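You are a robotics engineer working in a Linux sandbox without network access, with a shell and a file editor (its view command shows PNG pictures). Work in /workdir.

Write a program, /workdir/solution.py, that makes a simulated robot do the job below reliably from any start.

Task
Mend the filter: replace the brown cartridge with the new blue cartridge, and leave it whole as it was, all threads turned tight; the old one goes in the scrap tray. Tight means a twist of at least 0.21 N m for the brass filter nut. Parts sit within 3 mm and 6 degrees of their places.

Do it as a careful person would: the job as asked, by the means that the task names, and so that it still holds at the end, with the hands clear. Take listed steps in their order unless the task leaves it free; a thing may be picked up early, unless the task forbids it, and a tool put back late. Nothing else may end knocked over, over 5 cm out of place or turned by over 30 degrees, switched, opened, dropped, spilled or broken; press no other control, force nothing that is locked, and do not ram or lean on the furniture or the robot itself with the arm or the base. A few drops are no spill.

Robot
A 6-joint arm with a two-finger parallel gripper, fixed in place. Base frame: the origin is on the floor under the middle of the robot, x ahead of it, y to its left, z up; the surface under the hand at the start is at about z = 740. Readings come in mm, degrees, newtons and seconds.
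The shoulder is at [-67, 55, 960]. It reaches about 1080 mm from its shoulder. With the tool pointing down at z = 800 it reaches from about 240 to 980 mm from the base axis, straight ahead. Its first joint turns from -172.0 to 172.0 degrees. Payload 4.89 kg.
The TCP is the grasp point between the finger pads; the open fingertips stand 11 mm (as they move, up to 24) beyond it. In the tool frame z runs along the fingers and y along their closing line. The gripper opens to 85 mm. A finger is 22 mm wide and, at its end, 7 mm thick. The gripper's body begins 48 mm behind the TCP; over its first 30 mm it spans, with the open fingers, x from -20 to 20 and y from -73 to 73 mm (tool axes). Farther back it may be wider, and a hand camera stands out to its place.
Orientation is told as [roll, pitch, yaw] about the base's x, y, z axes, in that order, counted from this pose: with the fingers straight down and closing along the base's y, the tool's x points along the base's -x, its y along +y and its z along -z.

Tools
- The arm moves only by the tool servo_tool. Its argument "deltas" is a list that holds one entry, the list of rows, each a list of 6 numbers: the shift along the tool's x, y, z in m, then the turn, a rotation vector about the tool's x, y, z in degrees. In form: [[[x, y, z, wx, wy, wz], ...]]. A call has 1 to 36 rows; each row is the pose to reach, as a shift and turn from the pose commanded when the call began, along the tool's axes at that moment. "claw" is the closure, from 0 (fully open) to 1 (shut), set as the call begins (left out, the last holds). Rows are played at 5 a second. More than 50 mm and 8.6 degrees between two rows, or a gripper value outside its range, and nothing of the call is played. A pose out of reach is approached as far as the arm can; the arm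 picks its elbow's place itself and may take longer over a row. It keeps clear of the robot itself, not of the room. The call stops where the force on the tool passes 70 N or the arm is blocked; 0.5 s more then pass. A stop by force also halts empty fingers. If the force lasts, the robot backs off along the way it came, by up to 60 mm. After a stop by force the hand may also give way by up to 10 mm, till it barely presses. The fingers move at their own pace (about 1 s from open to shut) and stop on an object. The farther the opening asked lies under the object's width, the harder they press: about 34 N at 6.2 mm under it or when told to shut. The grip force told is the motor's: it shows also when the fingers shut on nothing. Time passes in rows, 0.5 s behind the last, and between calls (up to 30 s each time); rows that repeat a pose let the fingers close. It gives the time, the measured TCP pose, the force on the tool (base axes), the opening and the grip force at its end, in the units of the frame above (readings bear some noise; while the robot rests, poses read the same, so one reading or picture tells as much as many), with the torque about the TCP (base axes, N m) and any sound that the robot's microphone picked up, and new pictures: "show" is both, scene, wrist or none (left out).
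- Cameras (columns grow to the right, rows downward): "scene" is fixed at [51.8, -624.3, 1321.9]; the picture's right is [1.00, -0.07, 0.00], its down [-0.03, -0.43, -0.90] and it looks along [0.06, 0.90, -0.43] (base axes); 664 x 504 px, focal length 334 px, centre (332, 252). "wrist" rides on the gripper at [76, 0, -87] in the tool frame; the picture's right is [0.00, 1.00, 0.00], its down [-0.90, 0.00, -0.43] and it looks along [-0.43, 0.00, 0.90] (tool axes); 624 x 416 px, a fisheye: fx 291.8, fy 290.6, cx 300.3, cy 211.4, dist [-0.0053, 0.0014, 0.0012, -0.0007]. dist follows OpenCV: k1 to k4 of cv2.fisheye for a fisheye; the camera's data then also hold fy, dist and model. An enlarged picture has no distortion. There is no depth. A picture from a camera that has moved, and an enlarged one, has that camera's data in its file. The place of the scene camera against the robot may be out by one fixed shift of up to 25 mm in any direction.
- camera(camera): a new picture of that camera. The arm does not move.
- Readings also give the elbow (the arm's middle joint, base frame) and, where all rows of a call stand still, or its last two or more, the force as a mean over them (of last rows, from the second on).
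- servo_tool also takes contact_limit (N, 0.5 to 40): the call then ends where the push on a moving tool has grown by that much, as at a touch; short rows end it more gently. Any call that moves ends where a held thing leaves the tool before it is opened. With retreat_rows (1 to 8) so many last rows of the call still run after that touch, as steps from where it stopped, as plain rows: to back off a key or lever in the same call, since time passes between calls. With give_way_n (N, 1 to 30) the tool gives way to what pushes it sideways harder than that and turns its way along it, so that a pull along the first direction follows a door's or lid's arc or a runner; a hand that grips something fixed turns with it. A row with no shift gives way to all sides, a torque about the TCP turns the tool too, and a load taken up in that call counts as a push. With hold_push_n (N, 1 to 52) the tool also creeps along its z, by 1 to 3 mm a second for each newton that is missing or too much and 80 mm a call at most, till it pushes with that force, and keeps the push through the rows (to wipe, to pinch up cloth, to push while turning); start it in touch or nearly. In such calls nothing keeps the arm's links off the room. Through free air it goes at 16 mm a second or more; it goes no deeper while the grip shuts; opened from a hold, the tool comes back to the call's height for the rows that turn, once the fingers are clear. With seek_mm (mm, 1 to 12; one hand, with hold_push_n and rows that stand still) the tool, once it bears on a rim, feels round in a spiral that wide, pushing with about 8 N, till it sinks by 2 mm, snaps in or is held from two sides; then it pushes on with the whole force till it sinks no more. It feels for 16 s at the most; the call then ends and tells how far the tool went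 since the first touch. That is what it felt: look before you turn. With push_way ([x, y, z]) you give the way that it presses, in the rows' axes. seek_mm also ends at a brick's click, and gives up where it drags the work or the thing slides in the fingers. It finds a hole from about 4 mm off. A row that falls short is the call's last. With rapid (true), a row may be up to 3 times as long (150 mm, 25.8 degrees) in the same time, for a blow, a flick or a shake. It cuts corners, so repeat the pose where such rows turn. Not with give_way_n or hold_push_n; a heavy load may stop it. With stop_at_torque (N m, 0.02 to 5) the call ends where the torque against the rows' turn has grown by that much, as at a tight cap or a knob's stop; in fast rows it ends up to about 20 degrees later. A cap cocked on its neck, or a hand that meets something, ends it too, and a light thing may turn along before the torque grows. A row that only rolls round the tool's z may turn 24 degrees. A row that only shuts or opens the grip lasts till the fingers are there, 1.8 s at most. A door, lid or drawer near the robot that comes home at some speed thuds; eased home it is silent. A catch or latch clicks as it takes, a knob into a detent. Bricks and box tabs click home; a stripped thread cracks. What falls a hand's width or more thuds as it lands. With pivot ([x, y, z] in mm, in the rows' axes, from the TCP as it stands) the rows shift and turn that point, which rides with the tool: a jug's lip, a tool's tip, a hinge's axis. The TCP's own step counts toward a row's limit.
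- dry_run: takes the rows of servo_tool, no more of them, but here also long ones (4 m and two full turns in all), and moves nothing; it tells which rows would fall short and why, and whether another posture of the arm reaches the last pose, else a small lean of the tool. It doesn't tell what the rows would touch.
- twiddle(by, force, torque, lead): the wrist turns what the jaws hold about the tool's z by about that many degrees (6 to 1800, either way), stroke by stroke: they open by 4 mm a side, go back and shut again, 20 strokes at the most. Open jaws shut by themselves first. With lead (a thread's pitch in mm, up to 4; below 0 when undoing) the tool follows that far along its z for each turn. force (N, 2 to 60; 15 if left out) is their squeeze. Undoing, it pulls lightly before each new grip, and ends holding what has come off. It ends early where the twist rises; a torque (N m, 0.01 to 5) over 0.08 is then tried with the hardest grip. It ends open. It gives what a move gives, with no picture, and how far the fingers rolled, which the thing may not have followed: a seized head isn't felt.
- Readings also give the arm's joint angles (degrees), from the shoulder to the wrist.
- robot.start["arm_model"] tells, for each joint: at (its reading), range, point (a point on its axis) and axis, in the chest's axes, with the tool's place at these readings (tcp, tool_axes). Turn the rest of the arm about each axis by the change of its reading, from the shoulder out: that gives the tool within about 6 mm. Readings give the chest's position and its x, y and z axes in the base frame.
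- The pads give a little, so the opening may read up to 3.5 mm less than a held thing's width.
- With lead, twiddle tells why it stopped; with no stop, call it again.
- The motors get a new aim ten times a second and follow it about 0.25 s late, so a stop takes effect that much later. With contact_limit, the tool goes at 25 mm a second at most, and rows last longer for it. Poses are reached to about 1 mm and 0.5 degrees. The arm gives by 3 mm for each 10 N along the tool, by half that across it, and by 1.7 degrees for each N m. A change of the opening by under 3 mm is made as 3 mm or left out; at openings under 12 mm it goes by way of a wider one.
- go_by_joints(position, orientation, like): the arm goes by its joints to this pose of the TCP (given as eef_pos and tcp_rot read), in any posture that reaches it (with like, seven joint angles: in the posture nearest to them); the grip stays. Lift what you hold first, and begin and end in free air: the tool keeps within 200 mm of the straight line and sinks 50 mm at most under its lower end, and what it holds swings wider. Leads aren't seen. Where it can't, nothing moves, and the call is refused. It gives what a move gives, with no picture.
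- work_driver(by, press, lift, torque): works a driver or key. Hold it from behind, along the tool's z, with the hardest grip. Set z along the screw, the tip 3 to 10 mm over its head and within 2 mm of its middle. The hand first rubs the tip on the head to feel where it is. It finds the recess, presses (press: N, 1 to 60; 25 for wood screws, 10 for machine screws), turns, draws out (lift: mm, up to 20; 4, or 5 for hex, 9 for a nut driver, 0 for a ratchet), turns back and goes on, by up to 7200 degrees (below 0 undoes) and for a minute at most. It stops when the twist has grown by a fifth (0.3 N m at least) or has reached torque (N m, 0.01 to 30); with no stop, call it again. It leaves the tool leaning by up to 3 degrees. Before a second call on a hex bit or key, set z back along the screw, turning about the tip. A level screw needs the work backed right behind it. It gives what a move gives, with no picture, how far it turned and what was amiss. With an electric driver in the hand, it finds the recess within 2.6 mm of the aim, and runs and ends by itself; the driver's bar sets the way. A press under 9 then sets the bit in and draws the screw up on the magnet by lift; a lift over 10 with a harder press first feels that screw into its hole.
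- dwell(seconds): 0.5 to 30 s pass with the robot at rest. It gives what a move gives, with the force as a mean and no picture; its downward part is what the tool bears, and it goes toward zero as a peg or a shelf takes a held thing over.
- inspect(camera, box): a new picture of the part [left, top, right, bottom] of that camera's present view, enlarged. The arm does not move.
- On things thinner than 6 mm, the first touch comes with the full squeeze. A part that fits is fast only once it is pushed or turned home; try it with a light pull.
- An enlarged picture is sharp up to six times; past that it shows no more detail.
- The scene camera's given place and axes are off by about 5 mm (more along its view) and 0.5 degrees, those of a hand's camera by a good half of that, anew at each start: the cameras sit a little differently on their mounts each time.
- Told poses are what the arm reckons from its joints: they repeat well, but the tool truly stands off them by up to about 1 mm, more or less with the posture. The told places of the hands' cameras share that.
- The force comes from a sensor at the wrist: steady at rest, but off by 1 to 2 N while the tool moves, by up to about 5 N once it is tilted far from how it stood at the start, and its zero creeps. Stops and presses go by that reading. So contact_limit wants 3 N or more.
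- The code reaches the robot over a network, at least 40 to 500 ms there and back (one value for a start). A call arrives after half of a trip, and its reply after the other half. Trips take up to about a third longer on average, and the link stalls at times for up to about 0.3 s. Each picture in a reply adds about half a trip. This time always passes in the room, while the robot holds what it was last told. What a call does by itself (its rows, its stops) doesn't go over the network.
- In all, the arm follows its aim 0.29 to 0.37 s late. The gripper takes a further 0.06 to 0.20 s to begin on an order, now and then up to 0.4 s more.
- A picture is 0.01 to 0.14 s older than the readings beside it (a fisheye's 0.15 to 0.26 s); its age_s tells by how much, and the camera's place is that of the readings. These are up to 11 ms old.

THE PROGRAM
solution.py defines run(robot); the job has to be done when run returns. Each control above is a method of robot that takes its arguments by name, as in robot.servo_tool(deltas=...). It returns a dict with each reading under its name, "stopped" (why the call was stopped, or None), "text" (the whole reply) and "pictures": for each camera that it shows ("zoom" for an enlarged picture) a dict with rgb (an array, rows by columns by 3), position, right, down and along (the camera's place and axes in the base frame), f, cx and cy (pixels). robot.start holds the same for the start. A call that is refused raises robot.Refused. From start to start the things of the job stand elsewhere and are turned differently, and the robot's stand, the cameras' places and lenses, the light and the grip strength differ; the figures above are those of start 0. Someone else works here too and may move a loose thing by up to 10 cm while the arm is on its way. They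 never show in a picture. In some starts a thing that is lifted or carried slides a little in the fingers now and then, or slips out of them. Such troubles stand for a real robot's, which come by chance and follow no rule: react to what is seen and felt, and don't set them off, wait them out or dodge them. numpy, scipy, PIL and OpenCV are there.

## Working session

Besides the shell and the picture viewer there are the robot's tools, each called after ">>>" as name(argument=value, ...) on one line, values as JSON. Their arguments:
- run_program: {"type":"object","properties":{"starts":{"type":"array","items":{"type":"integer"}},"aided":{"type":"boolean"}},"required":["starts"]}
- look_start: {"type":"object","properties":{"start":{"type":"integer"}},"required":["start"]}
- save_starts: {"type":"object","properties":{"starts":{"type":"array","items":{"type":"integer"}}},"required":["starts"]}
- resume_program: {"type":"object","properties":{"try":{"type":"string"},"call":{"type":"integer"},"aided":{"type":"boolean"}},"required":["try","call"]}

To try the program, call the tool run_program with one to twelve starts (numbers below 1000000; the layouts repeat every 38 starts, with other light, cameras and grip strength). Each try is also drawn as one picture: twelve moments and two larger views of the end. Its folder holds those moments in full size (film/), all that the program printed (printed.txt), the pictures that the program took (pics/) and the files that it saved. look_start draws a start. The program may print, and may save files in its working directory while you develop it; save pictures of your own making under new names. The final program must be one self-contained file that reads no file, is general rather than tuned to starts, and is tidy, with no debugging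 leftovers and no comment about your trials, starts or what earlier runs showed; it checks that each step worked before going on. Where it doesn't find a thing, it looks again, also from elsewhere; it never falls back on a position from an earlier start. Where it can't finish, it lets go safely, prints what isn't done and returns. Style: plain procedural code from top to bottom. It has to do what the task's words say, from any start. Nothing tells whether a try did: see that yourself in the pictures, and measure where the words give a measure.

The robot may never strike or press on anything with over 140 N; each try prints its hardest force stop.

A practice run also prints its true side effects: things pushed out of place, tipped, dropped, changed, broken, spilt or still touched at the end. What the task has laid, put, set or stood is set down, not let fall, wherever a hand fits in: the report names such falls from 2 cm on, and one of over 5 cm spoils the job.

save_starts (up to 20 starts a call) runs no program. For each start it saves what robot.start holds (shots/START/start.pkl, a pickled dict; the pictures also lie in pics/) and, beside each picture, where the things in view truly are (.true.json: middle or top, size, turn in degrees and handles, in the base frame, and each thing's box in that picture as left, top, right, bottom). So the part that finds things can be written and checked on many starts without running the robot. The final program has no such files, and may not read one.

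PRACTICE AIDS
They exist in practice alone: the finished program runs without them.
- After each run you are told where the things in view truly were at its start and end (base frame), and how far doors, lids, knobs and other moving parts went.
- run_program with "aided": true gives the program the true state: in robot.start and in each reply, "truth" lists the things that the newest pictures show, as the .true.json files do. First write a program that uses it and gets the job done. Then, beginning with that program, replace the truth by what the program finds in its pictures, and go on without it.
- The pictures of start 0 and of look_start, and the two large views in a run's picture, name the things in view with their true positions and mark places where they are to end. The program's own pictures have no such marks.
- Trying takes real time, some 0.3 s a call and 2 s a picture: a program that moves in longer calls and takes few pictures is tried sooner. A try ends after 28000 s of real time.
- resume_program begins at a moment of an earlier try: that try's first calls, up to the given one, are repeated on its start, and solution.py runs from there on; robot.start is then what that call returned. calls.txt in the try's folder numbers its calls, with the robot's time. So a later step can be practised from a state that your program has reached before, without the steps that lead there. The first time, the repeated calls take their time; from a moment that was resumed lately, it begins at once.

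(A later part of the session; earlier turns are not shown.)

```bash
cd /workdir && sed -n 420,860p dev/core.py
```

```text
def shows_underside(job, top):
    """Whether a standing part is upside down: only undersides have a chamfer round the bore."""
    view = close_up(job, top, 22, 0)
    inner, outer = (sample(view, "smooth", circle(top, radius)).mean(1) + 5 for radius in (5.3, 6.4))
    return np.mean(abs(np.log(inner / outer))) > 0.06


# ---------------------------------------------------------------- moves

def pose(job):
    tilt = Rotation.from_euler("xyz", job.reading["tcp_rot"], degrees=True).as_matrix()
    return np.array(job.reading["eef_pos"], float), tilt @ FINGERS_DOWN


def held_top(job):
    position, axes = pose(job)
    return position + axes @ job.grip_top


def play(job, rows, **options):
    """Play rows and tell whether they were stopped. Notices a part that left the fingers."""
    job.reading = job.robot.servo_tool(deltas=[[[float(v) for v in row] for row in rows]], **options)
    name = job.held
    if name and job.reading["finger_gap"] < PARTS[name].width - 5:
        job.places[name] = resting_place(job, name, held_top(job))
        job.held = None
        raise Mishap(f"the {name} slipped out of the fingers")
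    return bool(job.reading["stopped"])


def row_to(job, position, axes):
    here, now = pose(job)
    return np.r_[now.T @ (position - here) / 1000, Rotation.from_matrix(now.T @ axes).as_rotvec(degrees=True)]


def move(job, position, axes=None, step=40.0, **options):
    """Go straight to a pose; tells whether something stopped the move."""
    axes = pose(job)[1] if axes is None else axes
    for _ in range(12):
        row = row_to(job, position, axes)
        count = int(np.ceil(max(1, 1000 * np.linalg.norm(row[:3]) / step, np.linalg.norm(row[3:]) / 8)))
        rows = [row * k / count for k in range(1, min(count, 35) + 1)]
        stopped = play(job, rows + rows[-1:], **options)
        if stopped or count <= 35:
            break
    return stopped


def settle(job, position, axes):
    """Go to a pose in free air as exactly as the arm can."""
    for _ in range(4):
        if move(job, position, axes, step=20):
            raise Mishap("the hand was stopped on its way")
        miss = row_to(job, position, axes)
        if 1000 * np.linalg.norm(miss[:3]) < 0.65 and np.linalg.norm(miss[3:]) < 0.4:
            break


def feel_to(job, z, step=2.5, force=6):
    """Go straight up or down to a TCP height; tells whether a touch ended the move."""
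    return move(job, at_height(pose(job)[0], z), step=step, contact_limit=force)


def roll(job, by, advance=0.0, step=20.0, **options):
    """Turn about the fingers' axis (positive tightens) while advancing along it."""
    count = int(np.ceil(max(1, abs(by) / step)))
    rows = [np.array([0, 0, advance / 1000, 0, 0, by]) * k / count for k in range(1, count + 1)]
    return play(job, rows + rows[-1:], **options)


def wrist_angle(job):
    return job.reading["joint angles"][-1]


def set_opening(job, opening):
    play(job, [np.zeros(6)] * 2, claw=float(np.clip(1 - opening / FULL_OPENING, 0, 1)))


def safe_height(job):
    """TCP height at which the hand and what it holds pass over the rod."""
    hang = np.linalg.norm(job.grip_top - PARTS[job.held].height * job.grip_axis) if job.held else 0
    return job.table + max(TRAVEL_HEIGHT, ROD_HEIGHT + 20 + hang)


def board_height(job, start, end):
    """Height of the instruction board where the way between two places comes near it."""
    near = apart(job.board[:, None, :3], np.linspace(start, end, 20)).min(1) < 70
    return job.board[near, 2].max(initial=job.table)


def unwinding(job, position, axes):
    """Hand axes to pass through if the short way to a pose would turn the wrist past its stop."""
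    wrist = wrapped(arm_heading(job, position) - hand_heading(axes))
    return [hand_axes(arm_heading(job, pose(job)[0]), 0)] * int(abs(wrist - wrist_angle(job)) > 140)


def travel(job, position, axes, **options):
    """Rise to a safe height, then go over to a position at or above that height."""
    here = pose(job)[0]
    safe = safe_height(job) + max(board_height(job, here, position) - job.table - ROD_HEIGHT, 0)
    if here[2] < safe - 5 and apart(here, position) > 20:
        move(job, at_height(here, safe), step=20)
    for between in unwinding(job, position, axes):
        move(job, pose(job)[0], between)
    if move(job, at_height(position, max(position[2], safe)), axes, step=20 if job.held else 30, **options):
        raise Mishap("the hand was stopped on its way")


def in_reach(job, poses):
    """Whether the arm can go through these poses."""
    poses = [(pose(job)[0], between) for between in unwinding(job, *poses[0])] + poses
    rows = [[float(v) for v in row_to(job, *stop)] for stop in poses]
    return "would fall short" not in job.robot.dry_run(deltas=[rows])


def easiest(job, options, failure):
    """Of options given as (cost, poses), the poses of the cheapest that the arm can reach."""
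    for _, poses in sorted(options, key=lambda option: option[0]):
        if in_reach(job, poses):
            return poses
    raise Stuck(failure)


# ---------------------------------------------------------------- finding things

def lookout(job, place, back, height, lean, swing=0):
    """Take a wrist picture from above and `back` mm short of a place."""
    heading = arm_heading(job, place)
    back = max(back, apart(place, job.first_joint) - 860)
    back = min(back, apart(place, job.first_joint) - 350)
    position = at_height(place - back * ahead(heading + swing), job.table + height)
    travel(job, position, hand_axes(heading + swing, lean))
    return look(job)


def find_filter(job):
    """Find the filter and return a picture of the table round it."""
    start = [make_view(job.robot.start["pictures"][camera]) for camera in ("wrist", "scene")]
    home = pose(job)[0]
    for swing in (None, 0, 60, -60):
        if swing is not None:
            travel(job, home, hand_axes(arm_heading(job, home) + swing, 15))
            start = [look(job), make_view(job.robot.camera(camera="scene")["pictures"]["scene"])]
        for looks, enough in ((FILTER_LOOKS, 0.04), (PARTS[NEW].looks, 0.4), (TRAY_LOOKS, 0.5)):
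            hints = [best_spot(job, view, looks, np.zeros(3), 1100) for view in start]
            spot, score = max(hints, key=lambda hint: hint[1])
            for _ in range(2 if score > enough else 0):
                view = lookout(job, spot, 180, 380, 0)
                hint, (spot, score) = spot, best_spot(job, view, FILTER_LOOKS, spot, 450)
                if score < 0.1:
                    break
                if apart(spot, hint) < 90:
                    job.rod = spot
                    return view
    raise Stuck("the filter was not found")


def map_table(job, view):
    """Note the bare spots of the table, and the instruction board as an obstacle."""
    step = 5
    grid = table_grid(job, job.rod, 450, step)
    bare = cv2.blur(sample(view, "wood", grid), (3, 3)) > 0.5
    room = step * cv2.distanceTransform(np.pad(bare, 1).astype(np.uint8), cv2.DIST_L2, 5)[1:-1, 1:-1]
    job.bare_spots, job.bare_room = grid[room > 45], room[room > 45]
    paper = (sample(view, "white", grid) > 0.5) & (apart(grid, job.rod) > 60)
    paper = cv2.morphologyEx(paper.astype(np.uint8), cv2.MORPH_OPEN, np.ones((3, 3)))
    board = np.zeros_like(paper)
    for contour in cv2.findContours(paper, cv2.RETR_EXTERNAL, cv2.CHAIN_APPROX_SIMPLE)[0]:
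        hull = cv2.convexHull(contour)
        if cv2.contourArea(hull) * step ** 2 > 80 ** 2 and np.ptp(hull[:, 0], axis=0).max() * step > 100:
            patch = cv2.fillConvexPoly(np.zeros_like(paper), hull, 1)
            if apart(grid[patch > 0].mean(0), job.rod) < 420:
                board |= patch
    rise = np.minimum(2.7 * step * cv2.distanceTransform(board, cv2.DIST_L2, 5), 270)
    job.board = np.c_[grid[board > 0][:, :2], job.table + rise[board > 0], np.full(board.sum(), step)]


def survey(job):
    """Find the filter, the new cartridge, the tray and the room round them."""
    view = find_filter(job)
    job.heading = arm_heading(job, job.rod)
    map_table(job, view)
    for back, swing in ((None, 0), (280, 0), (200, 50), (200, -50), (60, 0)):
        if back is not None:
            view = lookout(job, job.rod, back, 380, 15, swing)
        spot, score = best_spot(job, view, PARTS[NEW].looks, job.rod, 500)
        if score > 0.3:
            job.places[NEW] = spot + PARTS[NEW].height * UP
        spot, score = best_spot(job, view, TRAY_LOOKS, job.rod, 600)
        if score > 0.4:
            job.tray = spot
        if NEW in job.places and job.tray is not None:
            return
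    raise Stuck("the blue cartridge or the scrap tray was not found")


def fit_mount(job, sightings, nut, z_doubt):
    """Solve for the wrist camera's true seat and the nut's place from several sightings."""
    def misfit(x):
        terms = [x[:3] / 3, x[3:6] / 0.4, [(x[8] - nut[2]) / z_doubt]]
        for view, seen in sightings:
            eye, axes = camera_pose(view, x[:6])
            ray = view["axes"] @ (seen - view["eye"])
            miss = axes @ (x[6:] - eye) - ray
            depth = miss @ unit(ray)
            terms += [(miss - depth * unit(ray)) / 0.15, [depth / 0.8]]
        return np.concatenate(terms)

    x = least_squares(misfit, np.r_[job.mount, nut], loss="soft_l1").x
    job.mount = x[:6]
    return x[6:]


def measure_filter(job):
    """Look at the nut from several sides and touch the bowl's cap: this gives the rod's place,
    the table's height and the way the wrist camera sits on its mount."""
    drop = PARTS[NUT].seat - PARTS[BOWL].seat
    edges = NUT_EDGES + [(radius, depth + drop, *arc) for radius, depth, *arc in CAP_EDGES]
    nut = job.rod + PARTS[NUT].seat * UP
    sightings = []
    for swing, lean, back, above in ((0, 15, 50, 130), (0, 0, 0, 46), (115, 0, 0, 46), (0, 15, -10, 50),
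                                     (-115, 0, 0, 46), (-50, 15, 40, 90), (50, 15, 40, 90)):
        if len(sightings) == 5:
            break
        heading = job.heading + swing
        travel(job, nut + above * UP - back * ahead(heading), hand_axes(heading, lean))
        reach = 8 if sightings else 16
        view = close_up(job, nut, 34 + reach, 20)
        seen, _, found = fit_part(view, edges, nut, UP, level_shifts(reach, -3, 3))
        if found > 0.55:
            sightings.append((view, seen))
            nut = fit_mount(job, sightings, at_height(seen, nut[2]), 1.0)
    if len(sightings) < 4:
        raise Stuck("the filter's nut could not be measured")

    cap = nut[2] - drop
    set_opening(job, 40)
    travel(job, nut, hand_axes(job.heading, 0))
    settle(job, at_height(nut, cap + TIP_LENGTH + 20), hand_axes(job.heading, 0))
    feel_to(job, cap + TIP_LENGTH + 6)
    touched = feel_to(job, cap + TIP_LENGTH - 8, step=1, force=3)
    felt = pose(job)[0][2] - TIP_LENGTH
    if not touched or abs(felt - cap) > 7:
        raise Stuck("the bowl's cap is not where it was seen")
    job.table = felt - PARTS[BOWL].seat
    job.rod = at_height(fit_mount(job, sightings, at_height(nut, felt + drop), 0.05), job.table)
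    for name in (NUT, BOWL, DISC, OLD):
        job.places[name] = job.rod + PARTS[name].seat * UP
    move(job, job.places[NUT] + HOVER * UP, step=20)


def on_rod(job, name):
    return apart(job.places[name], job.rod) < 12


def resting_place(job, name, above):
    """Where a part comes to stand if it sinks straight down."""
    if apart(above, job.rod) < 12:
        return job.rod + (LOOSE_NUT_HEIGHT if name == NUT else PARTS[name].seat) * UP
    return at_height(above, job.table + PARTS[name].height)


def note_moved_parts(job, view, busy):
    """Follow the parts that this picture shows standing on the table, except the one in work."""
    for name, place in job.places.items():
        if name not in (busy, OLD) and not on_rod(job, name):
            spot, score = best_spot(job, view, PARTS[name].looks, place, 110)
            if score > 0.7:
                job.places[name] = spot + PARTS[name].height * UP


def free_spot(job):
    """A bare spot on the robot's side of the filter, well away from all things."""
    things = [job.rod, job.tray] + [place for name, place in job.places.items() if name != job.held]
    spacing = np.min([apart(job.bare_spots, thing) for thing in things], axis=0)
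    out = apart(job.bare_spots, job.first_joint)
    beyond = np.maximum(out - apart(job.rod, job.first_joint) + 50, 0) + np.maximum(420 - out, 0)
    crowding = np.maximum(170 - spacing, 0) + np.maximum(90 - job.bare_room, 0)
    return at_height(job.bare_spots[np.argmin(apart(job.bare_spots, job.rod) + 10 * (beyond + crowding))], job.table)


def find_tray(job):
    """The middle of the tray's floor, seen from above it."""
    for back, height, swing in ((30, 250, 0), (30, 250, 0), (120, 330, 0), (120, 330, 50), (120, 330, -50),
                                (30, 250, 0)):
        view = lookout(job, job.tray, back, height, upright_lean(job), swing)
        grid = table_grid(job, job.tray, 260, 2)
        red = (sample(view, "red", grid + 15 * UP) > 0.5).astype(np.uint8)
        contours = cv2.findContours(red, cv2.RETR_EXTERNAL, cv2.CHAIN_APPROX_SIMPLE)[0]
        if not contours:
            continue
        (column, row), sides, _ = cv2.minAreaRect(max(contours, key=cv2.contourArea))
        sides = 2 * np.sort(sides)
        if sides[0] > 40:
            before, job.tray = job.tray, grid[int(row), int(column)]
            if np.all(abs(sides - [120, 150]) < 18) and apart(before, job.tray) < 60:
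                return job.tray + 4 * UP
    raise Stuck("the scrap tray was not found")


# ---------------------------------------------------------------- taking a part

def crowding(job, name, position, axes):
    """How far the open hand and the wrist at this pose would come too close to other things."""
    half = PARTS[name].opening / 2
    balls = [(0, 0, -245, 60), (0, 0, -195, 48), (0, 0, -140, 48), (0, 0, -75, 36), (82, 0, -100, 34)]
    for side in (1, -1):
        balls += [(0, side * (half + 6), 8, 13), (0, side * (half + 16), -25, 18), (0, side * 52, -60, 24)]
    balls = np.array(balls, float)
    balls[:, :3] = position + balls[:, :3] @ axes.T
    left = ahead(arm_heading(job, balls[0, :3]) + 90)
    joint = balls[0, :3] + 100 * unit(np.cross(left, axes[:, 2]))
    balls = np.vstack([balls, [*joint, 60], [*(joint - 125 * left), 60]])
    posts = [(*job.rod[:2], job.table + ROD_HEIGHT, 5), (*job.rod[:2], job.table + 45, 35)]
    posts += [(*place, PARTS[other].width / 2) for other, place in job.places.items() if other != name]
    posts = np.vstack([posts, job.board])
    gaps = np.maximum(apart(balls[:, None], posts) - posts[:, 3], balls[:, 2:3] - posts[:, 2]).min(1)
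    return np.maximum(15 + balls[:, 3] - gaps, 0).sum()


def choose_grasp(job, name):
    """Hand axes that reach a standing part, can lift it, and keep best clear of its neighbours."""
    part = PARTS[name]
    grasp = job.places[name] + part.grasp * UP
    lifted = at_height(grasp, job.table + ROD_HEIGHT + 20 + part.height + part.grasp)
    options = []
    for swing in [0] if on_rod(job, name) else range(-120, 121, 15):
        for lean in part.leans:
            axes = hand_axes(arm_heading(job, grasp) + swing, lean)
            cost = crowding(job, name, grasp, axes) + abs(swing) / 20 + lean / 5
            options.append((cost, [(grasp, axes), (lifted + 8 * UP * (lean < part.leans[-1]), axes)]))
            options.append((cost + 100, [(grasp, axes), (grasp + 60 * UP, axes)]))
    return easiest(job, options, f"the {name} is out of reach")[0][1]


def hover_over(job, name):
    """Bring the open hand over the part's last known place; tells whether it stands there."""
    part = PARTS[name]
    job.grasp_axes = choose_grasp(job, name)
    hover = job.places[name] + (part.grasp + HOVER) * UP
    travel(job, hover, job.grasp_axes, claw=1 - part.opening / FULL_OPENING)
    if pose(job)[0][2] > hover[2] + 5 and move(job, hover, job.grasp_axes, step=5, contact_limit=6):
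        return False
    for search in ((3, -8, 16), (9, 0, 42)) if on_rod(job, name) else ((12, -1, 8),):
        seen = see_standing(job, name, job.places[name], *search)
        if seen is not None:
            job.places[name] = seen
            return True
    return False


def check_guess(job, name, spot, standing):
    """Go and see whether the part is at a spot; gives its middle and axis, or None."""
    part = PARTS[name]
    if not standing:
        lookout(job, spot, -10, 200, 0)
        return see_lying(job, name, spot)
    job.places[name] = spot + part.height * UP
    if not hover_over(job, name):
        return None
    top = job.places[name]
    if name in (OLD, BOWL) or on_rod(job, name) or not shows_underside(job, top):
        return top - part.height / 2 * UP, UP
    return at_height(top, job.table + part.height / 2), -UP


def search(job, name):
    """Look for a loose part, from ever more sides; gives its middle and axis."""
    part, last = PARTS[name], job.places[name]
    left = ahead(arm_heading(job, last) + 90)
    tried = []
    for place, back, height, swing, reach in (
            (last, 30, 230, 0, 130), (last, 70, 330, 0, 300), (last, 130, 330, 50, 300), (last, 130, 330, -50, 300),
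            (job.rod, -40, 300, 0, 200), (last + 300 * left, 100, 380, 0, 390), (last - 300 * left, 100, 380, 0, 390),
            (last, 300, 380, 0, 500), (last, 0, 330, 90, 300), (last, 0, 330, -90, 300)):
        view = lookout(job, place, back, height, 15, swing)
        note_moved_parts(job, view, name)
        guesses = [(score + 0.2, spot, True) for spot, score in standing_spots(job, view, part.looks, place, reach)]
        guesses += [(score, spot, False) for spot, score in lying_spots(job, view, part, place, reach)]
        for score, spot, standing in sorted(guesses, key=lambda guess: -guess[0]):
            taken = [place for other, place in job.places.items() if other != name]
            failed = [place for place, stood in tried if stood == standing]
            if (score < 0.35 or any(apart(spot, place) < 25 for place in taken)
                    or sum(apart(spot, place) < 20 for place in failed) > 1
                    or apart(spot, job.first_joint) > 1080 or board_height(job, spot, spot) > job.table + 220):
                continue
            try:
                found = check_guess(job, name, spot, standing)
            except Stuck:
                found = None
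            if found:
                return found
            tried.append((spot, standing))
    raise Stuck(f"the {name} was not found within reach")


def locate(job, name):
    """Find a part, stand it up if it has fallen over, and leave the hand hovering over it."""
    if on_rod(job, name) and hover_over(job, name):
        return
    for _ in range(8):
        middle, axis = search(job, name)
        if axis[2] > 0.99:
            return
        job.places[name] = middle + rest_height(PARTS[name], axis) * UP
        print(f"The {name} has fallen over.")
        take_fallen(job, name, middle, axis)
        put_fallen(job)
    raise Stuck(f"the {name} could not be stood up")


def close_on(job, name, top, axis=UP):
    """Shut the fingers on a part whose pose is known."""
    part = PARTS[name]
    set_opening(job, part.width - 12)
    if not -3.5 < job.reading["finger_gap"] - part.width < 4.5:
        raise Mishap(f"the fingers missed the {name}")
    position, axes = pose(job)
    job.held = name
    job.grip_top = axes.T @ (top - position) * [1, 0, 1]
    job.grip_axis = axes.T @ axis


def grasp(job, name):
    """Find a part, lower the hand round it and take hold."""
    part = PARTS[name]
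    locate(job, name)
    top, seated = job.places[name], on_rod(job, name)
    if apart(top, job.rod) < 2.5:
        top = at_height(job.rod, top[2])
    nominal = job.table + (part.seat if seated else part.height)
    if abs(top[2] - nominal) < 2.5:
        top = at_height(top, nominal)
    target = top + part.grasp * UP
    settle(job, target + 32 * UP, job.grasp_axes)
    move(job, target, job.grasp_axes, step=3, contact_limit=5)
    if pose(job)[0][2] > target[2] + 4:
        raise Mishap(f"the fingers met something over the {name}")
    job.places[name] = top
```

```bash
cd /workdir && sed -n 860,1300p dev/core.py; cat dev/hooks.py dev/inject.py dev/build.sh
```

```text
    job.places[name] = top
    if not seated:
        seen = see_standing(job, name, top, 6)
        if seen is None or apart(seen, top) > 4:
            raise Mishap(f"the {name} has been moved")
    close_on(job, name, top)


def release(job):
    name, job.held = job.held, None
    job.places[name] = held_top(job)
    set_opening(job, PARTS[name].opening)


def see_held(job):
    """Measure how the held part sits in the fingers."""
    part = PARTS[job.held]
    position, axes = pose(job)
    top, axis = held_top(job), axes @ job.grip_axis
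    forward = np.cross(axis, axes[:, 1])
    for reach, swing in ((4, 3), (14, 15)):
        view = close_up(job, top + 4 * UP, part.width / 2 + reach + 4, part.edges[-1][1] + 2 * reach + 8)
        shifts = shift_grid((forward, -reach, reach), (axis, -1.5 * reach, reach))
        seen, seen_axis, found = fit_part(view, part.edges, top, axis, shifts, axes[:, 1], swing)
        if found > 0.7:
            job.grip_top, job.grip_axis = axes.T @ (seen - position), axes.T @ seen_axis
            return True
    return False


def upright_lean(job):
    """The hand's lean at which the held part hangs upright."""
    return np.degrees(np.arctan2(-job.grip_axis[0], -job.grip_axis[2]))


def upright_pose(job, top, heading):
    """TCP position and axes that hold the part upright with its top at `top`."""
    axes = hand_axes(heading, upright_lean(job))
    return top - axes @ job.grip_top, axes


def lift(job):
    """Raise the held part until it clears the rod, and check how it hangs."""
    threaded = apart(held_top(job), job.rod) < 12
    for _ in range(4):
        if threaded:
            if feel_to(job, safe_height(job), step=5, force=15):
                raise Mishap(f"the {job.held} sticks on the rod")
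        else:
            move(job, at_height(pose(job)[0], safe_height(job)), step=12)
        see_held(job)
        if pose(job)[0][2] > safe_height(job) - 8:
            break


# ---------------------------------------------------------------- fallen parts

def fallen_grasp(part, middle, axis, heading, lean):
    """The pose for taking a fallen part, with the fingertips just clear of the table."""
    tips = 24 * np.cos(np.radians(lean)) + 11 * abs(np.sin(np.radians(lean))) + 1.5
    rest = rest_height(part, axis)
    up = max(rest - 25, tips - rest)
    if lean == TIPPING_LEAN:
        out = max(rest_height(part, turn(90 * ahead(heading + 90)) @ axis) - 18, 13)
    else:
        out = -min(up, 18) * np.tan(np.radians(lean))
    return middle + up * UP + out * ahead(heading), hand_axes(heading, lean)


def may_tip(job, middle, axis, heading):
    """Whether the hand can take a fallen part at this heading so as to tip it toward upright."""
    roomy = np.any((apart(job.bare_spots, middle) < 6) & (job.bare_room > 65))
    return (roomy and abs(wrapped(heading - arm_heading(job, middle))) < 105
            and (axis @ ahead(heading) > 0.99 or axis[2] < -0.99))


def take_fallen(job, name, middle, axis):
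    """Take a fallen part: so that it can be tipped, if there is room for that, or else from above."""
    part = PARTS[name]
    outward = arm_heading(job, middle)
    swings = np.arange(-90, 91, 15) if axis[2] < -0.99 else wrapped(heading_of(axis) - outward + np.array([0, 180]))
    options = []
    for swing in swings[abs(swings) < 165]:
        for lean in [0, 15, -15, 30, -30] + [TIPPING_LEAN] * int(may_tip(job, middle, axis, outward + swing)):
            position, axes = fallen_grasp(part, middle, axis, outward + swing, lean)
            cost = crowding(job, name, position, axes) + abs(swing) / 40
            cost += 0 if lean == TIPPING_LEAN else 12 + abs(lean) / 5
            options.append((cost, [(position + 70 * UP, axes), (position, axes)]))
    (above, axes), (target, _) = easiest(job, options, f"the fallen {name} is out of reach")
    for opening in (part.opening, part.width + 10, part.width + 4):
        if apart(pose(job)[0], above) > 20:
            travel(job, above, axes, claw=1 - opening / FULL_OPENING)
        if move(job, above, axes, step=5, contact_limit=6):
            raise Mishap(f"the hand met something over the {name}")
        set_opening(job, opening)
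        settle(job, target + 45 * UP, axes)
        move(job, target, axes, step=2.5, contact_limit=5)
        if pose(job)[0][2] < target[2] + 8:
            break
    close_on(job, name, middle + part.height / 2 * axis, axis)


def put_fallen(job):
    """Put the held fallen part on a free spot: standing if the hand can lean that far, or else
    lying so that it can be tipped up next."""
    name, part = job.held, PARTS[job.held]
    lean = (upright_lean(job) + 45) % 90 - 45
    grip_middle = job.grip_top - part.height / 2 * job.grip_axis
    spot = free_spot(job)
    options = []
    for swing in range(-160, 161, 20):
        heading = arm_heading(job, spot) + swing
        axes = hand_axes(heading, lean)
        axis = axes @ job.grip_axis
        middle = spot + rest_height(part, axis) * UP
        poses = [(middle - axes @ grip_middle, axes)]
        cost = abs(swing) / 40
        if axis[2] < 0.9:
            next_heading = heading if axis[2] < -0.9 else heading_of(axis)
            if abs(wrapped(next_heading - arm_heading(job, spot))) > 85:
                continue
            if abs(wrapped(next_heading - heading)) > 90:
                poses.append((poses[0][0] + 100 * UP, hand_axes(arm_heading(job, spot), 0)))
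            poses.append(fallen_grasp(part, middle, axis, next_heading, TIPPING_LEAN))
        options.append((cost + sum(crowding(job, name, *stop) for stop in poses), poses))
    clear = np.hypot(part.width, part.height) / 2 + 25
    move(job, pose(job)[0] + clear * UP, step=8)
    target, axes = easiest(job, options, f"there is no room to stand the {name} up")[0]
    if apart(pose(job)[0], target) > 60 or unwinding(job, target, axes):
        travel(job, target, axes)
    move(job, target + clear * UP, axes, step=15)
    if not move(job, target + 12 * UP, axes, step=5, contact_limit=6):
        feel_to(job, target[2] - 12, step=1.5, force=4)
    release(job)
    job.places[name] = spot + part.height * UP
    move(job, pose(job)[0] + (part.height + 20) * UP, step=8)


# ---------------------------------------------------------------- the nut

def regrip_nut(job, wrist, z):
    """Open, turn the wrist to an angle, and take the nut again centred on the rod."""
    release(job)
    top = job.places[NUT] = at_height(job.rod, z)
    roll(job, wrist - wrist_angle(job))
    target, level = top + PARTS[NUT].grasp * UP, hand_axes(hand_heading(pose(job)[1]), 0)
    miss = row_to(job, target, level)
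    if 1000 * np.linalg.norm(miss[:3]) > 0.8 or np.linalg.norm(miss[3:]) > 0.6:
        move(job, target, level)
    close_on(job, NUT, top)


def unscrew(job):
    """Turn the held nut back stroke by stroke until a light pull lifts it."""
    rise = PITCH * STROKE / 360
    for _ in range(16):
        regrip_nut(job, STROKE / 2, held_top(job)[2])
        roll(job, -STROKE, advance=-rise)
        before = pose(job)[0][2]
        roll(job, 0, advance=-4)
        if pose(job)[0][2] > before + 2:
            roll(job, -wrist_angle(job), advance=-2)
            return
        roll(job, 0, advance=4)
    raise Stuck("the nut does not come off")


def twist(job):
    """Torque against tightening, N m."""
    return job.reading["wrist_torque"][2]


def creep_tight(job):
    """Turn on in small steps while the torque stays up; gives the most that two readings held."""
    most = last = 0.0
    slack = 0
    while most < TORQUE_AIM and slack < 5 and wrist_angle(job) < STROKE / 2 + 6:
        roll(job, 3.5, step=1.75)
        most, last = max(most, min(last, twist(job))), twist(job)
        slack = slack + 1 if last < 0.07 else 0
        if most > TIGHT + 0.03 and last < most - 0.1:
            break
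    return most


def run_down(job, seat):
    """Turn the held nut on, stroke by stroke, until it bears; gives the torque reached."""
    for _ in range(16):
        regrip_nut(job, -STROKE / 2, max(held_top(job)[2], seat))
        while wrist_angle(job) < STROKE / 2 - 10:
            by = STROKE / 2 - wrist_angle(job)
            room = max(held_top(job)[2] - seat + 0.5, 0)
            if not roll(job, by, min(PITCH * by / 360, room), step=20 if room > 2.5 else 10, stop_at_torque=0.14):
                break
            torque = creep_tight(job)
            if torque > 0.17:
                return torque
    raise Mishap("the nut does not come down")


def tighten(job):
    """Screw the nut, which rests on the rod, down onto the bowl and turn it tight."""
    seat = job.table + PARTS[NUT].seat
    grasp(job, NUT)
    torque = run_down(job, seat)
    if held_top(job)[2] > seat + 1.5:
        unscrew(job)
        raise Mishap("the nut binds before it is down")
    for _ in range(4):
        if torque >= TORQUE_AIM:
            break
        # The fingers slide off the corners of the knurled rim; a little further on they hold.
        regrip_nut(job, (wrist_angle(job) + 10) % 90, seat)
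        torque = max(torque, creep_tight(job))
    release(job)
    if torque < TIGHT + 0.03:
        raise Mishap("the nut does not come tight")
    return torque


# ---------------------------------------------------------------- putting a part

def stand_down(job, spot, heading):
    """Stand the held part on a surface, let go, and check that it stands."""
    name, part = job.held, PARTS[job.held]
    top = spot + part.height * UP
    travel(job, *upright_pose(job, top, heading))
    see_held(job)
    position, axes = upright_pose(job, top, heading)
    move(job, at_height(position, max(position[2] + 110, job.table + 140)), axes, step=20)
    if not move(job, position + 14 * UP, axes, step=5, contact_limit=6):
        feel_to(job, position[2] - 10, step=1.5, force=4)
    if abs(held_top(job)[2] - top[2]) > 3:
        see_held(job)
    if abs(held_top(job)[2] - top[2]) > 3:
        raise Mishap(f"the {name} did not come down on a bare surface")
    release(job)
    move(job, pose(job)[0] + HOVER * UP, step=10)
    seen = see_standing(job, name, job.places[name], 6, -3, 3)
    if seen is None:
        raise Mishap(f"the {name} does not stand where it was put")
    job.places[name] = seen


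def park(job):
    """Stand the held part on a free spot of the table."""
    spot = free_spot(job)
    for _ in range(3):
        travel(job, *upright_pose(job, spot, job.heading))
        note_moved_parts(job, look(job), job.held)
        others = [place for name, place in job.places.items() if name != job.held]
        if min(apart(spot, place) for place in others) > 140:
            break
        spot = free_spot(job)
    stand_down(job, spot, job.heading)


def discard(job):
    """Stand the held part in the middle of the scrap tray."""
    floor = find_tray(job)
    stand_down(job, floor, arm_heading(job, floor))
    foot = job.places[OLD] - PARTS[OLD].height * UP
    if likeness(look(job), [("red", (30, 38, 46), (0,), 0, 100)], foot[None])[0] < 0.5:
        raise Mishap("the brown cartridge stands beside the tray")


def thread_on(job):
    """Lower the held part over the rod onto its seat, let go, and check that it sits."""
    name, part = job.held, PARTS[job.held]
    seat = resting_place(job, name, job.rod)
    entry = job.table + ROD_HEIGHT + part.bore
    clear = job.table + ROD_HEIGHT + part.height + 8
    travel(job, *upright_pose(job, seat, job.heading))
    for _ in range(4):
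        see_held(job)
        settle(job, *upright_pose(job, at_height(seat, max(clear, held_top(job)[2] - 8)), job.heading))
        end = upright_pose(job, seat, job.heading)[0][2] - 5
        feel_to(job, end, force=8)
        if abs(held_top(job)[2] - entry) < 5:
            down = [float(v) for v in pose(job)[1].T @ -UP]
            play(job, [np.zeros(6)] * 3, hold_push_n=6, seek_mm=5, push_way=down)
            if seat[2] + 2 < held_top(job)[2] < entry - 4:
                feel_to(job, end, force=8)
        if abs(held_top(job)[2] - seat[2]) > 1.5:
            see_held(job)
        if held_top(job)[2] < seat[2] + 2:
            break
        lift(job)
    else:
        raise Mishap(f"the {name} does not go down over the rod")
    release(job)
    job.places[name] = seat
    move(job, seat + (part.grasp + HOVER) * UP, step=10)
    seen = see_standing(job, name, seat, 3, -6, 10)
    if seen is None or seen[2] > seat[2] + 2.5:
        raise Mishap(f"the {name} does not sit on its seat")


def screw_on(job):
    thread_on(job)
    torque = tighten(job)
    seat = job.rod + PARTS[NUT].seat * UP
    move(job, seat + (PARTS[NUT].grasp + HOVER) * UP, step=10)
    roll(job, -wrist_angle(job))
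    seen = see_standing(job, NUT, seat, 3, -4, 10)
    if seen is None or seen[2] > seat[2] + 2:
        raise Mishap("the nut is not down on the bowl")
    print(f"The nut is down and took {torque:.2f} N m.")


# ---------------------------------------------------------------- the job

def bring(job, name, put):
    """Take a part from where it is and put it by `put`, trying again after a mishap."""
    failed_in_hand = 0
    for _ in range(10):
        try:
            if job.held and failed_in_hand > 1:
                failed_in_hand = 0
                lift(job)
                set_aside(job)
            if not job.held:
                grasp(job, name)
                if name == NUT and on_rod(job, NUT):
                    unscrew(job)
            lift(job)
            put(job)
            return
        except Mishap as mishap:
            print(f"Trying again: {mishap}.")
            failed_in_hand += bool(job.held)
            if not job.held:
                back_off(job, name)
    if name != OLD or job.held or apart(job.places[OLD], job.tray) > 60:
        raise Stuck(f"the {name} could not be brought to its place")


def set_aside(job):
    """Lower the held part onto a free spot till it touches, and let go."""
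    travel(job, *upright_pose(job, free_spot(job), job.heading))
    feel_to(job, job.table + 15, force=4)
    name = job.held
    release(job)
    back_off(job, name)


def back_off(job, name):
    """Open the empty hand and raise it."""
    set_opening(job, PARTS[name].opening)
    here = pose(job)[0]
    move(job, at_height(here, max(here[2], safe_height(job))), step=10)


def let_go(job):
    """Set down what is held, if anything, and take the hand away."""
    try:
        if job.held and not (apart(held_top(job), job.rod) < 12 and pose(job)[0][2] < safe_height(job) - 20):
            set_aside(job)
        if job.held:
            feel_to(job, job.table + 15, force=5)
    except (Mishap, job.robot.Refused) as trouble:
        print(f"While letting go: {trouble}.")
    if job.held:
        release(job)
    here = pose(job)[0]
    move(job, at_height(here, max(here[2], safe_height(job)) + 40), step=10)


def new_job(robot):
    model = robot.start["arm_model"]
    first_joint = np.array(model["point"][0])
    job = SimpleNamespace(
        robot=robot, reading=robot.start, first_joint=first_joint,
        arm_offset=abs((np.array(model["tcp"]) - first_joint) @ model["axis"][1]),
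        lens=robot.start["pictures"]["wrist"], mount=np.zeros(6),
        table=TABLE_Z, rod=None, tray=None, board=np.zeros((0, 4)), heading=0.0, places={},
        grasp_axes=None, held=None, grip_top=None, grip_axis=None)
    position, axes = pose(job)
    eye, camera_axes = camera_pose(job.lens, job.mount)
    job.lens_place, job.lens_axes = axes.T @ (eye - position), camera_axes @ axes
    return job


def run(robot):
    job = new_job(robot)
    steps = [(NUT, park, "take off the nut"),
             (BOWL, park, "take off the bowl"),
             (DISC, park, "take off the strainer disc"),
             (OLD, discard, "put the brown cartridge in the scrap tray"),
             (NEW, thread_on, "fit the blue cartridge"),
             (DISC, thread_on, "refit the strainer disc"),
             (BOWL, thread_on, "refit the bowl"),
             (NUT, screw_on, "screw the nut tight")]
    try:
        survey(job)
        measure_filter(job)
        while steps:
            name, put, words = steps[0]
            bring(job, name, put)
            print(f"Done: {words}.")
            steps.pop(0)
        print("The filter is mended.")
    except (Mishap, Stuck, robot.Refused) as trouble:
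        print(f"Stopped: {trouble}. Not done: {'; '.join(words for _, _, words in steps)}.")
    let_go(job)


# ================= development logging (not part of the final program)
import sys as _sys, time as _time
np.set_printoptions(precision=2, suppress=True, linewidth=220)
_T = {}
import builtins as _b
_LOG = []
def _log(*a):
    line = " ".join(str(x) for x in a); _LOG.append(line)
    with open("log.txt", "a") as f: f.write(line + "\n")
def print(*a):
    _log(*a)
    if not str(a[0]).startswith(("#", "  ", "Done")): _b.print(*a)
_J = []
def _truth(r):
    for t in r.get("truth", []) or []:
        if "centre" in t: _T[t["name"]] = t
_NAMES = {NUT: "brass filter nut", BOWL: "clear filter bowl", DISC: "strainer disc", OLD: OLD, NEW: NEW}
def _who(n=2, k=3):
    f = _sys._getframe(n); out = []
    while f and len(out) < k:
        if not f.f_code.co_name.startswith(("_", "<")) and f.f_code.co_name not in ("move","play"): out.append(f.f_code.co_name)
        f = f.f_back
    return "<".join(out)
class _Bot:
    def __init__(s, r): s.r = r; s.start = r.start; s.Refused = r.Refused; s.n = 0; _truth(r.start)
    def __getattr__(s, name):
        f = getattr(s.r, name)
        def _call(**kw):
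            r = f(**kw); s.n += 1; _truth(r)
            if name == "servo_tool":
                extra = [l for l in r["text"].split("\n") if l.split(":")[0] not in ("time","eef_pos","tcp_rot","wrist_force","wrist_torque","finger_gap","grasp_force","joint angles","elbow","chest position","chest axes","mean force","joints allow a turn about the tool's z of")]
                extra = [l.replace("the force on the tool changed by as much as was asked; the commanded pose now lies on the row's line, as far along as the tool got","touch")[:200] for l in extra]
                print(f"#{s.n} {r['time']} {_who()} p{r['eef_pos']} r{r['tcp_rot']} F{r.get('mean force', r['wrist_force'])} Tz{r['wrist_torque'][2]} g{r['finger_gap']}/{r['grasp_force']}", *extra)
            elif name == "dry_run" and "would fall short" in r: print(f"#{s.n} dry", r["text"][:120])
            elif name in ("camera", "inspect"): print(f"#{s.n} pic {_who()}")
            return r
        return _call
_fit = fit_part
def fit_part(view, edges, top, axis, shifts, *a):
    t0 = _time.process_time(); r = _fit(view, edges, top, axis, shifts, *a)
    best = min(_T.values(), key=lambda t: np.linalg.norm(np.array(t["centre"]) + [0, 0, t["size"][2] / 2] - r[0]), default=None)
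    tr = f"true {best['name'][:9]} {best['centre']} tilt {best['tilt']} yaw {best['yaw']}" if best else ""
    print(f"   FIT {_who(1,4)} top {r[0]} d {r[0]-top} swing {np.degrees(np.arccos(min(1,r[1]@axis))):.2f} found {r[2]:.2f} cpu {_time.process_time()-t0:.1f} {tr}")
    return r
_bs = best_spot
def best_spot(job, view, looks, middle, reach):
    r = _bs(job, view, looks, middle, reach); print(f"   SPOT {looks[0][0]}/{looks[0][1]} {r[0]} {r[1]:.2f}"); return r
_ls = lying_spots
def lying_spots(job, view, part, middle, reach):
    r = _ls(job, view, part, middle, reach); print("   LYING", [(s.round().tolist(), round(float(c), 2)) for s, c in r]); return r
_cg = check_guess
def check_guess(job, name, spot, standing):
    print("   GUESS", name, spot, "standing" if standing else "lying"); r = _cg(job, name, spot, standing); t = _T.get(_NAMES[name], {})
    print("   GUESSED", r, "true", t.get("centre"), t.get("tilt"), t.get("yaw")); return r
_ff = fit_fallen
def fit_fallen(view, part, middle):
    r = _ff(view, part, middle); print(f"   FALLEN mid {r[0] - part.height / 2 * r[1]} axis {r[1]} found {r[2]:.2f}"); return r
_su = shows_underside
def shows_underside(job, top):
    view = close_up(job, top, 22, 0)
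    inner, outer = (sample(view, "smooth", circle(top, radius)).mean(1) + 5 for radius in (5.3, 6.4))
    v = np.mean(abs(np.log(inner / outer))); print(f"   UNDER {v:.3f}"); return v > 0.06
_mf = measure_filter
def measure_filter(job):
    _mf(job); print("   CAL mount", job.mount, "rod", job.rod, "heading", job.heading, "board pts", len(job.board))
_run = run
def run(robot):
    _run(_Bot(robot))

_lift0 = lift
_INJ = {"rng": None, "done": set(), "n": 0}
def lift(job):
    _lift0(job)
    if _INJ["rng"] is None:
        _INJ["rng"] = np.random.default_rng(int(abs(job.robot.start["eef_pos"][0] * 10 + job.rod[1] * 100)))
    rng, name = _INJ["rng"], job.held
    key = (name, bool(apart(held_top(job), job.rod) < 12))
    if key in _INJ["done"]: return
    _INJ["done"].add(key)
    if _INJ["n"] >= 3 or rng.random() > (0.6 if name in (OLD, NEW) else 0.3): return
    _INJ["n"] += 1
    spot = free_spot(job) + np.r_[rng.uniform(-40, 40, 2), 0]
    travel(job, *upright_pose(job, spot, job.heading))
    lean = rng.uniform(60, 85) if name in (NUT, DISC) else upright_lean(job) + rng.uniform(25, 38)
    heading = job.heading + rng.uniform(-90, 90)
    move(job, at_height(spot, job.table + 200), hand_axes(heading, 0))
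    move(job, at_height(spot, job.table + (150 if name in (NUT, DISC) else 115)), hand_axes(heading, lean))
    release(job)
    move(job, at_height(spot, job.table + 230)); move(job, pose(job)[0], hand_axes(job.heading, 15))
    job.places[name] = at_height(spot, job.table + PARTS[name].height)
    raise Mishap(f"INJECTED drop of {name}")
#!/bin/bash
cd /workdir; if [ "$1" = clean ]; then cp dev/core.py solution.py; else cat dev/core.py dev/hooks.py > solution.py; fi; python3 -m pyflakes dev/core.py 2>/dev/null; python3 -c "import runpy; runpy.run_path('solution.py')"; date
```

```bash
cd /workdir && ls runs | tail -20 && grep -n "body\|stopped\|force" runs/014_start23/log.txt | cut -c1-420 | head -30; ls runs/014_start23
```

```text
012_start7
012_start8
013_start10
013_start12
013_start13
013_start14
013_start15
013_start2
013_start3
013_start5
013_start6
013_start9
014_start16
014_start17
014_start18
014_start19
014_start20
014_start22
014_start23
014_start24
28:#18 38.0 feel_to<measure_filter<measure_filter p[483.7, 697.7, 904.6] r[-0.1, -0.2, 49.1] F[0.6, 0.3, 1.1] Tz0.0 g40.4/0.7 stopped in row 11: touch
92:#78 177.3 feel_to<stand_down<park p[315.5, 720.8, 765.9] r[-0.2, -0.2, 48.9] F[1.3, 0.3, -0.1] Tz-0.01 g30.4/41.1 stopped in row 14: touch
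121:#101 223.9 feel_to<stand_down<park p[390.6, 555.2, 837.0] r[-0.1, -15.1, 49.3] F[0.2, -0.5, 1.3] Tz0.01 g57.6/41.0 stopped in row 14: touch
140:#117 255.6 lift<bring<run p[550.0, 483.7, 897.9] r[0.1, -67.1, -26.6] F[0.4, -1.2, 1.3] Tz0.13 g43.6/41.0 out of reach, approached as far as the arm can: row 9 (row 9: the arm would meet the robot's body; short by 3.0 mm and 4.0 degrees)
141:#118 258.0 set_opening<release<lift p[631.4, 476.2, 871.4] r[7.9, -65.9, -42.0] F[11.85, 4.73, -4.56] Tz0.84 g58.8/0.1 the forearm leant on something, up to 85 N heard: thud hardest press of base, trunk or arm so far: 58 N stops so far: 1, the hardest at 294 N stopped in row 2: the force on the tool passed its limit at 294 N (the readings are from after the stop); the commanded pose is now the measured one
142:#119 260.6 lift<bring<run p[833.2, 462.1, 827.5] r[78.9, -46.8, -132.8] F[40.1, -4.6, -7.3] Tz-1.33 g52.8/0.1 out of reach, approached as far as the arm can: row 1 (row 1: the arm would meet the robot's body; short by 13.0 mm and 0.0 degrees) the forearm leant on something, up to 252 N heard: thud hardest press of base, trunk or arm so far: 233 N stops so far: 2, the hardest at 340 N stopped in row 1: the force o
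143:#120 263.5 lift<bring<run p[819.6, 506.6, 867.1] r[83.2, -22.2, -132.4] F[13.8, -0.9, -10.0] Tz-0.38 g48.8/0.1 out of reach, approached as far as the arm can: row 1 (row 1: joint 3, 5 at its end (1 is at the shoulder); short by 1.0 mm and 4.0 degrees) the forearm leant on something, up to 232 N hardest press of base, trunk or arm so far: 291 N stops so far: 3, the hardest at 340 N stopped in row 1: the arm was bl
145:#121 266.0 set_opening<back_off<bring p[808.9, 506.4, 886.5] r[84.6, -9.7, -132.6] F[12.3, -1.66, -6.58] Tz-1.82 g65.3/0.1 out of reach, approached as far as the arm can: row 1 (row 1: joint 3, 5 at its end (1 is at the shoulder); short by 0.0 mm and 3.0 degrees) the forearm leant on something, up to 209 N hardest press of base, trunk or arm so far: 291 N stops so far: 4, the hardest at 340 N stopped in row 1: th
148:#124 269.9 travel<lookout<search p[805.9, 510.9, 889.8] r[84.8, -4.2, -132.4] F[-0.2, -1.7, 2.0] Tz0.21 g66.4/0.0 out of reach, approached as far as the arm can: row 1 (row 1: the arm would meet the robot's body; short by 15.0 mm and 8.0 degrees) hardest press of base, trunk or arm so far: 291 N stops so far: 4, the hardest at 340 N
155:#127 272.7 travel<lookout<search p[805.9, 510.9, 889.8] r[84.8, -4.2, -132.4] F[-0.3, -1.7, 1.8] Tz0.22 g66.4/0.2 out of reach, approached as far as the arm can: row 1 (row 1: the arm would meet the robot's body; short by 18.0 mm and 8.0 degrees) the forearm leant on something, up to 4 N hardest press of base, trunk or arm so far: 291 N stops so far: 4, the hardest at 340 N
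162:#130 275.6 travel<lookout<search p[805.9, 511.0, 889.8] r[84.8, -4.2, -132.4] F[-0.1, -1.8, 1.7] Tz0.22 g66.4/0.0 out of reach, approached as far as the arm can: row 1 (row 1: the arm would meet the robot's body; short by 0.0 mm and 8.0 degrees) the forearm leant on something, up to 4 N hardest press of base, trunk or arm so far: 291 N stops so far: 4, the hardest at 340 N
170:#134 279.5 travel<lookout<search p[805.9, 512.0, 888.8] r[84.7, -4.3, -132.4] F[0.0, -2.1, 1.7] Tz0.22 g66.4/0.0 the forearm leant on something, up to 4 N hardest press of base, trunk or arm so far: 291 N stops so far: 5, the hardest at 340 N stopped in row 1: the arm was blocked (forearm on something outside); the commanded pose is now the measured one
171:Trying again: the hand was stopped on its way.
175:#138 284.5 travel<lookout<search p[806.2, 511.6, 888.8] r[84.7, -4.3, -132.5] F[-0.4, -2.3, 1.4] Tz0.28 g66.4/0.0 out of reach, approached as far as the arm can: row 1 (row 1: the arm would meet the robot's body; short by 15.0 mm and 8.0 degrees) hardest press of base, trunk or arm so far: 291 N stops so far: 5, the hardest at 340 N
182:#141 287.6 travel<lookout<search p[806.2, 511.6, 888.8] r[84.7, -4.3, -132.5] F[-0.1, -2.2, 1.5] Tz0.25 g66.4/0.0 out of reach, approached as far as the arm can: row 1 (row 1: the arm would meet the robot's body; short by 18.0 mm and 8.0 degrees) hardest press of base, trunk or arm so far: 291 N stops so far: 5, the hardest at 340 N
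189:#144 290.6 travel<lookout<search p[806.2, 511.6, 888.8] r[84.7, -4.3, -132.5] F[-0.1, -2.1, 1.3] Tz0.24 g66.4/0.1 out of reach, approached as far as the arm can: row 1 (row 1: the arm would meet the robot's body; short by 0.0 mm and 8.0 degrees) hardest press of base, trunk or arm so far: 291 N stops so far: 5, the hardest at 340 N
197:#148 294.4 travel<lookout<search p[806.7, 512.3, 887.6] r[84.7, -4.4, -132.5] F[0.6, -2.3, 0.9] Tz0.18 g66.4/0.0 hardest press of base, trunk or arm so far: 291 N stops so far: 6, the hardest at 340 N stopped in row 1: the arm was blocked (forearm on something outside); the commanded pose is now the measured one
198:Trying again: the hand was stopped on its way.
202:#152 299.4 travel<lookout<search p[806.7, 512.3, 887.4] r[84.7, -4.4, -132.5] F[0.6, -2.1, 0.8] Tz0.15 g66.4/0.0 out of reach, approached as far as the arm can: row 1 (row 1: the arm would meet the robot's body; short by 15.0 mm and 8.0 degrees) hardest press of base, trunk or arm so far: 291 N stops so far: 6, the hardest at 340 N
209:#155 302.2 travel<lookout<search p[806.7, 512.3, 887.4] r[84.7, -4.4, -132.5] F[0.6, -2.1, 0.6] Tz0.16 g66.4/0.1 out of reach, approached as far as the arm can: row 1 (row 1: the arm would meet the robot's body; short by 19.0 mm and 8.0 degrees) hardest press of base, trunk or arm so far: 291 N stops so far: 6, the hardest at 340 N
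216:#158 305.5 travel<lookout<search p[806.7, 512.3, 887.4] r[84.7, -4.4, -132.5] F[0.8, -2.3, 0.8] Tz0.16 g66.4/0.0 out of reach, approached as far as the arm can: row 1 (row 1: the arm would meet the robot's body; short by 0.0 mm and 8.0 degrees) hardest press of base, trunk or arm so far: 291 N stops so far: 6, the hardest at 340 N
224:#162 309.6 travel<lookout<search p[807.2, 512.9, 886.5] r[84.6, -4.4, -132.6] F[0.3, -2.3, 1.2] Tz0.21 g66.4/0.1 hardest press of base, trunk or arm so far: 291 N stops so far: 7, the hardest at 340 N stopped in row 1: the arm was blocked (forearm on something outside); the commanded pose is now the measured one
225:Trying again: the hand was stopped on its way.
229:#166 314.5 travel<lookout<search p[807.2, 512.9, 886.4] r[84.6, -4.4, -132.5] F[0.1, -2.3, 1.1] Tz0.23 g66.4/0.1 out of reach, approached as far as the arm can: row 1 (row 1: the arm would meet the robot's body; short by 15.0 mm and 8.0 degrees) hardest press of base, trunk or arm so far: 291 N stops so far: 7, the hardest at 340 N
236:#169 317.4 travel<lookout<search p[807.2, 512.9, 886.4] r[84.6, -4.4, -132.5] F[0.3, -2.1, 1.2] Tz0.2 g66.4/0.0 out of reach, approached as far as the arm can: row 1 (row 1: the arm would meet the robot's body; short by 19.0 mm and 8.0 degrees) hardest press of base, trunk or arm so far: 291 N stops so far: 7, the hardest at 340 N
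243:#172 320.3 travel<lookout<search p[807.2, 512.9, 886.4] r[84.6, -4.4, -132.5] F[0.1, -2.4, 1.3] Tz0.24 g66.4/0.1 out of reach, approached as far as the arm can: row 1 (row 1: the arm would meet the robot's body; short by 0.0 mm and 8.0 degrees) hardest press of base, trunk or arm so far: 291 N stops so far: 7, the hardest at 340 N
251:#176 324.1 travel<lookout<search p[807.2, 513.5, 885.3] r[84.5, -4.4, -132.6] F[0.1, -2.3, 1.4] Tz0.23 g66.4/0.1 hardest press of base, trunk or arm so far: 291 N stops so far: 8, the hardest at 340 N stopped in row 1: the arm was blocked (forearm on something outside); the commanded pose is now the measured one
252:Trying again: the hand was stopped on its way.
256:#180 328.9 travel<lookout<search p[807.2, 513.5, 885.1] r[84.5, -4.4, -132.6] F[0.2, -2.5, 1.2] Tz0.25 g66.4/0.1 out of reach, approached as far as the arm can: row 1 (row 1: the arm would meet the robot's body; short by 15.0 mm and 8.0 degrees) hardest press of base, trunk or arm so far: 291 N stops so far: 8, the hardest at 340 N
263:#183 331.6 travel<lookout<search p[807.2, 513.5, 885.1] r[84.5, -4.4, -132.6] F[0.2, -2.2, 1.6] Tz0.21 g66.4/0.0 out of reach, approached as far as the arm can: row 1 (row 1: the arm would meet the robot's body; short by 19.0 mm and 8.0 degrees) hardest press of base, trunk or arm so far: 291 N stops so far: 8, the hardest at 340 N
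calls.txt
film
film.png
log.txt
pics
printed.txt
solution.py
```

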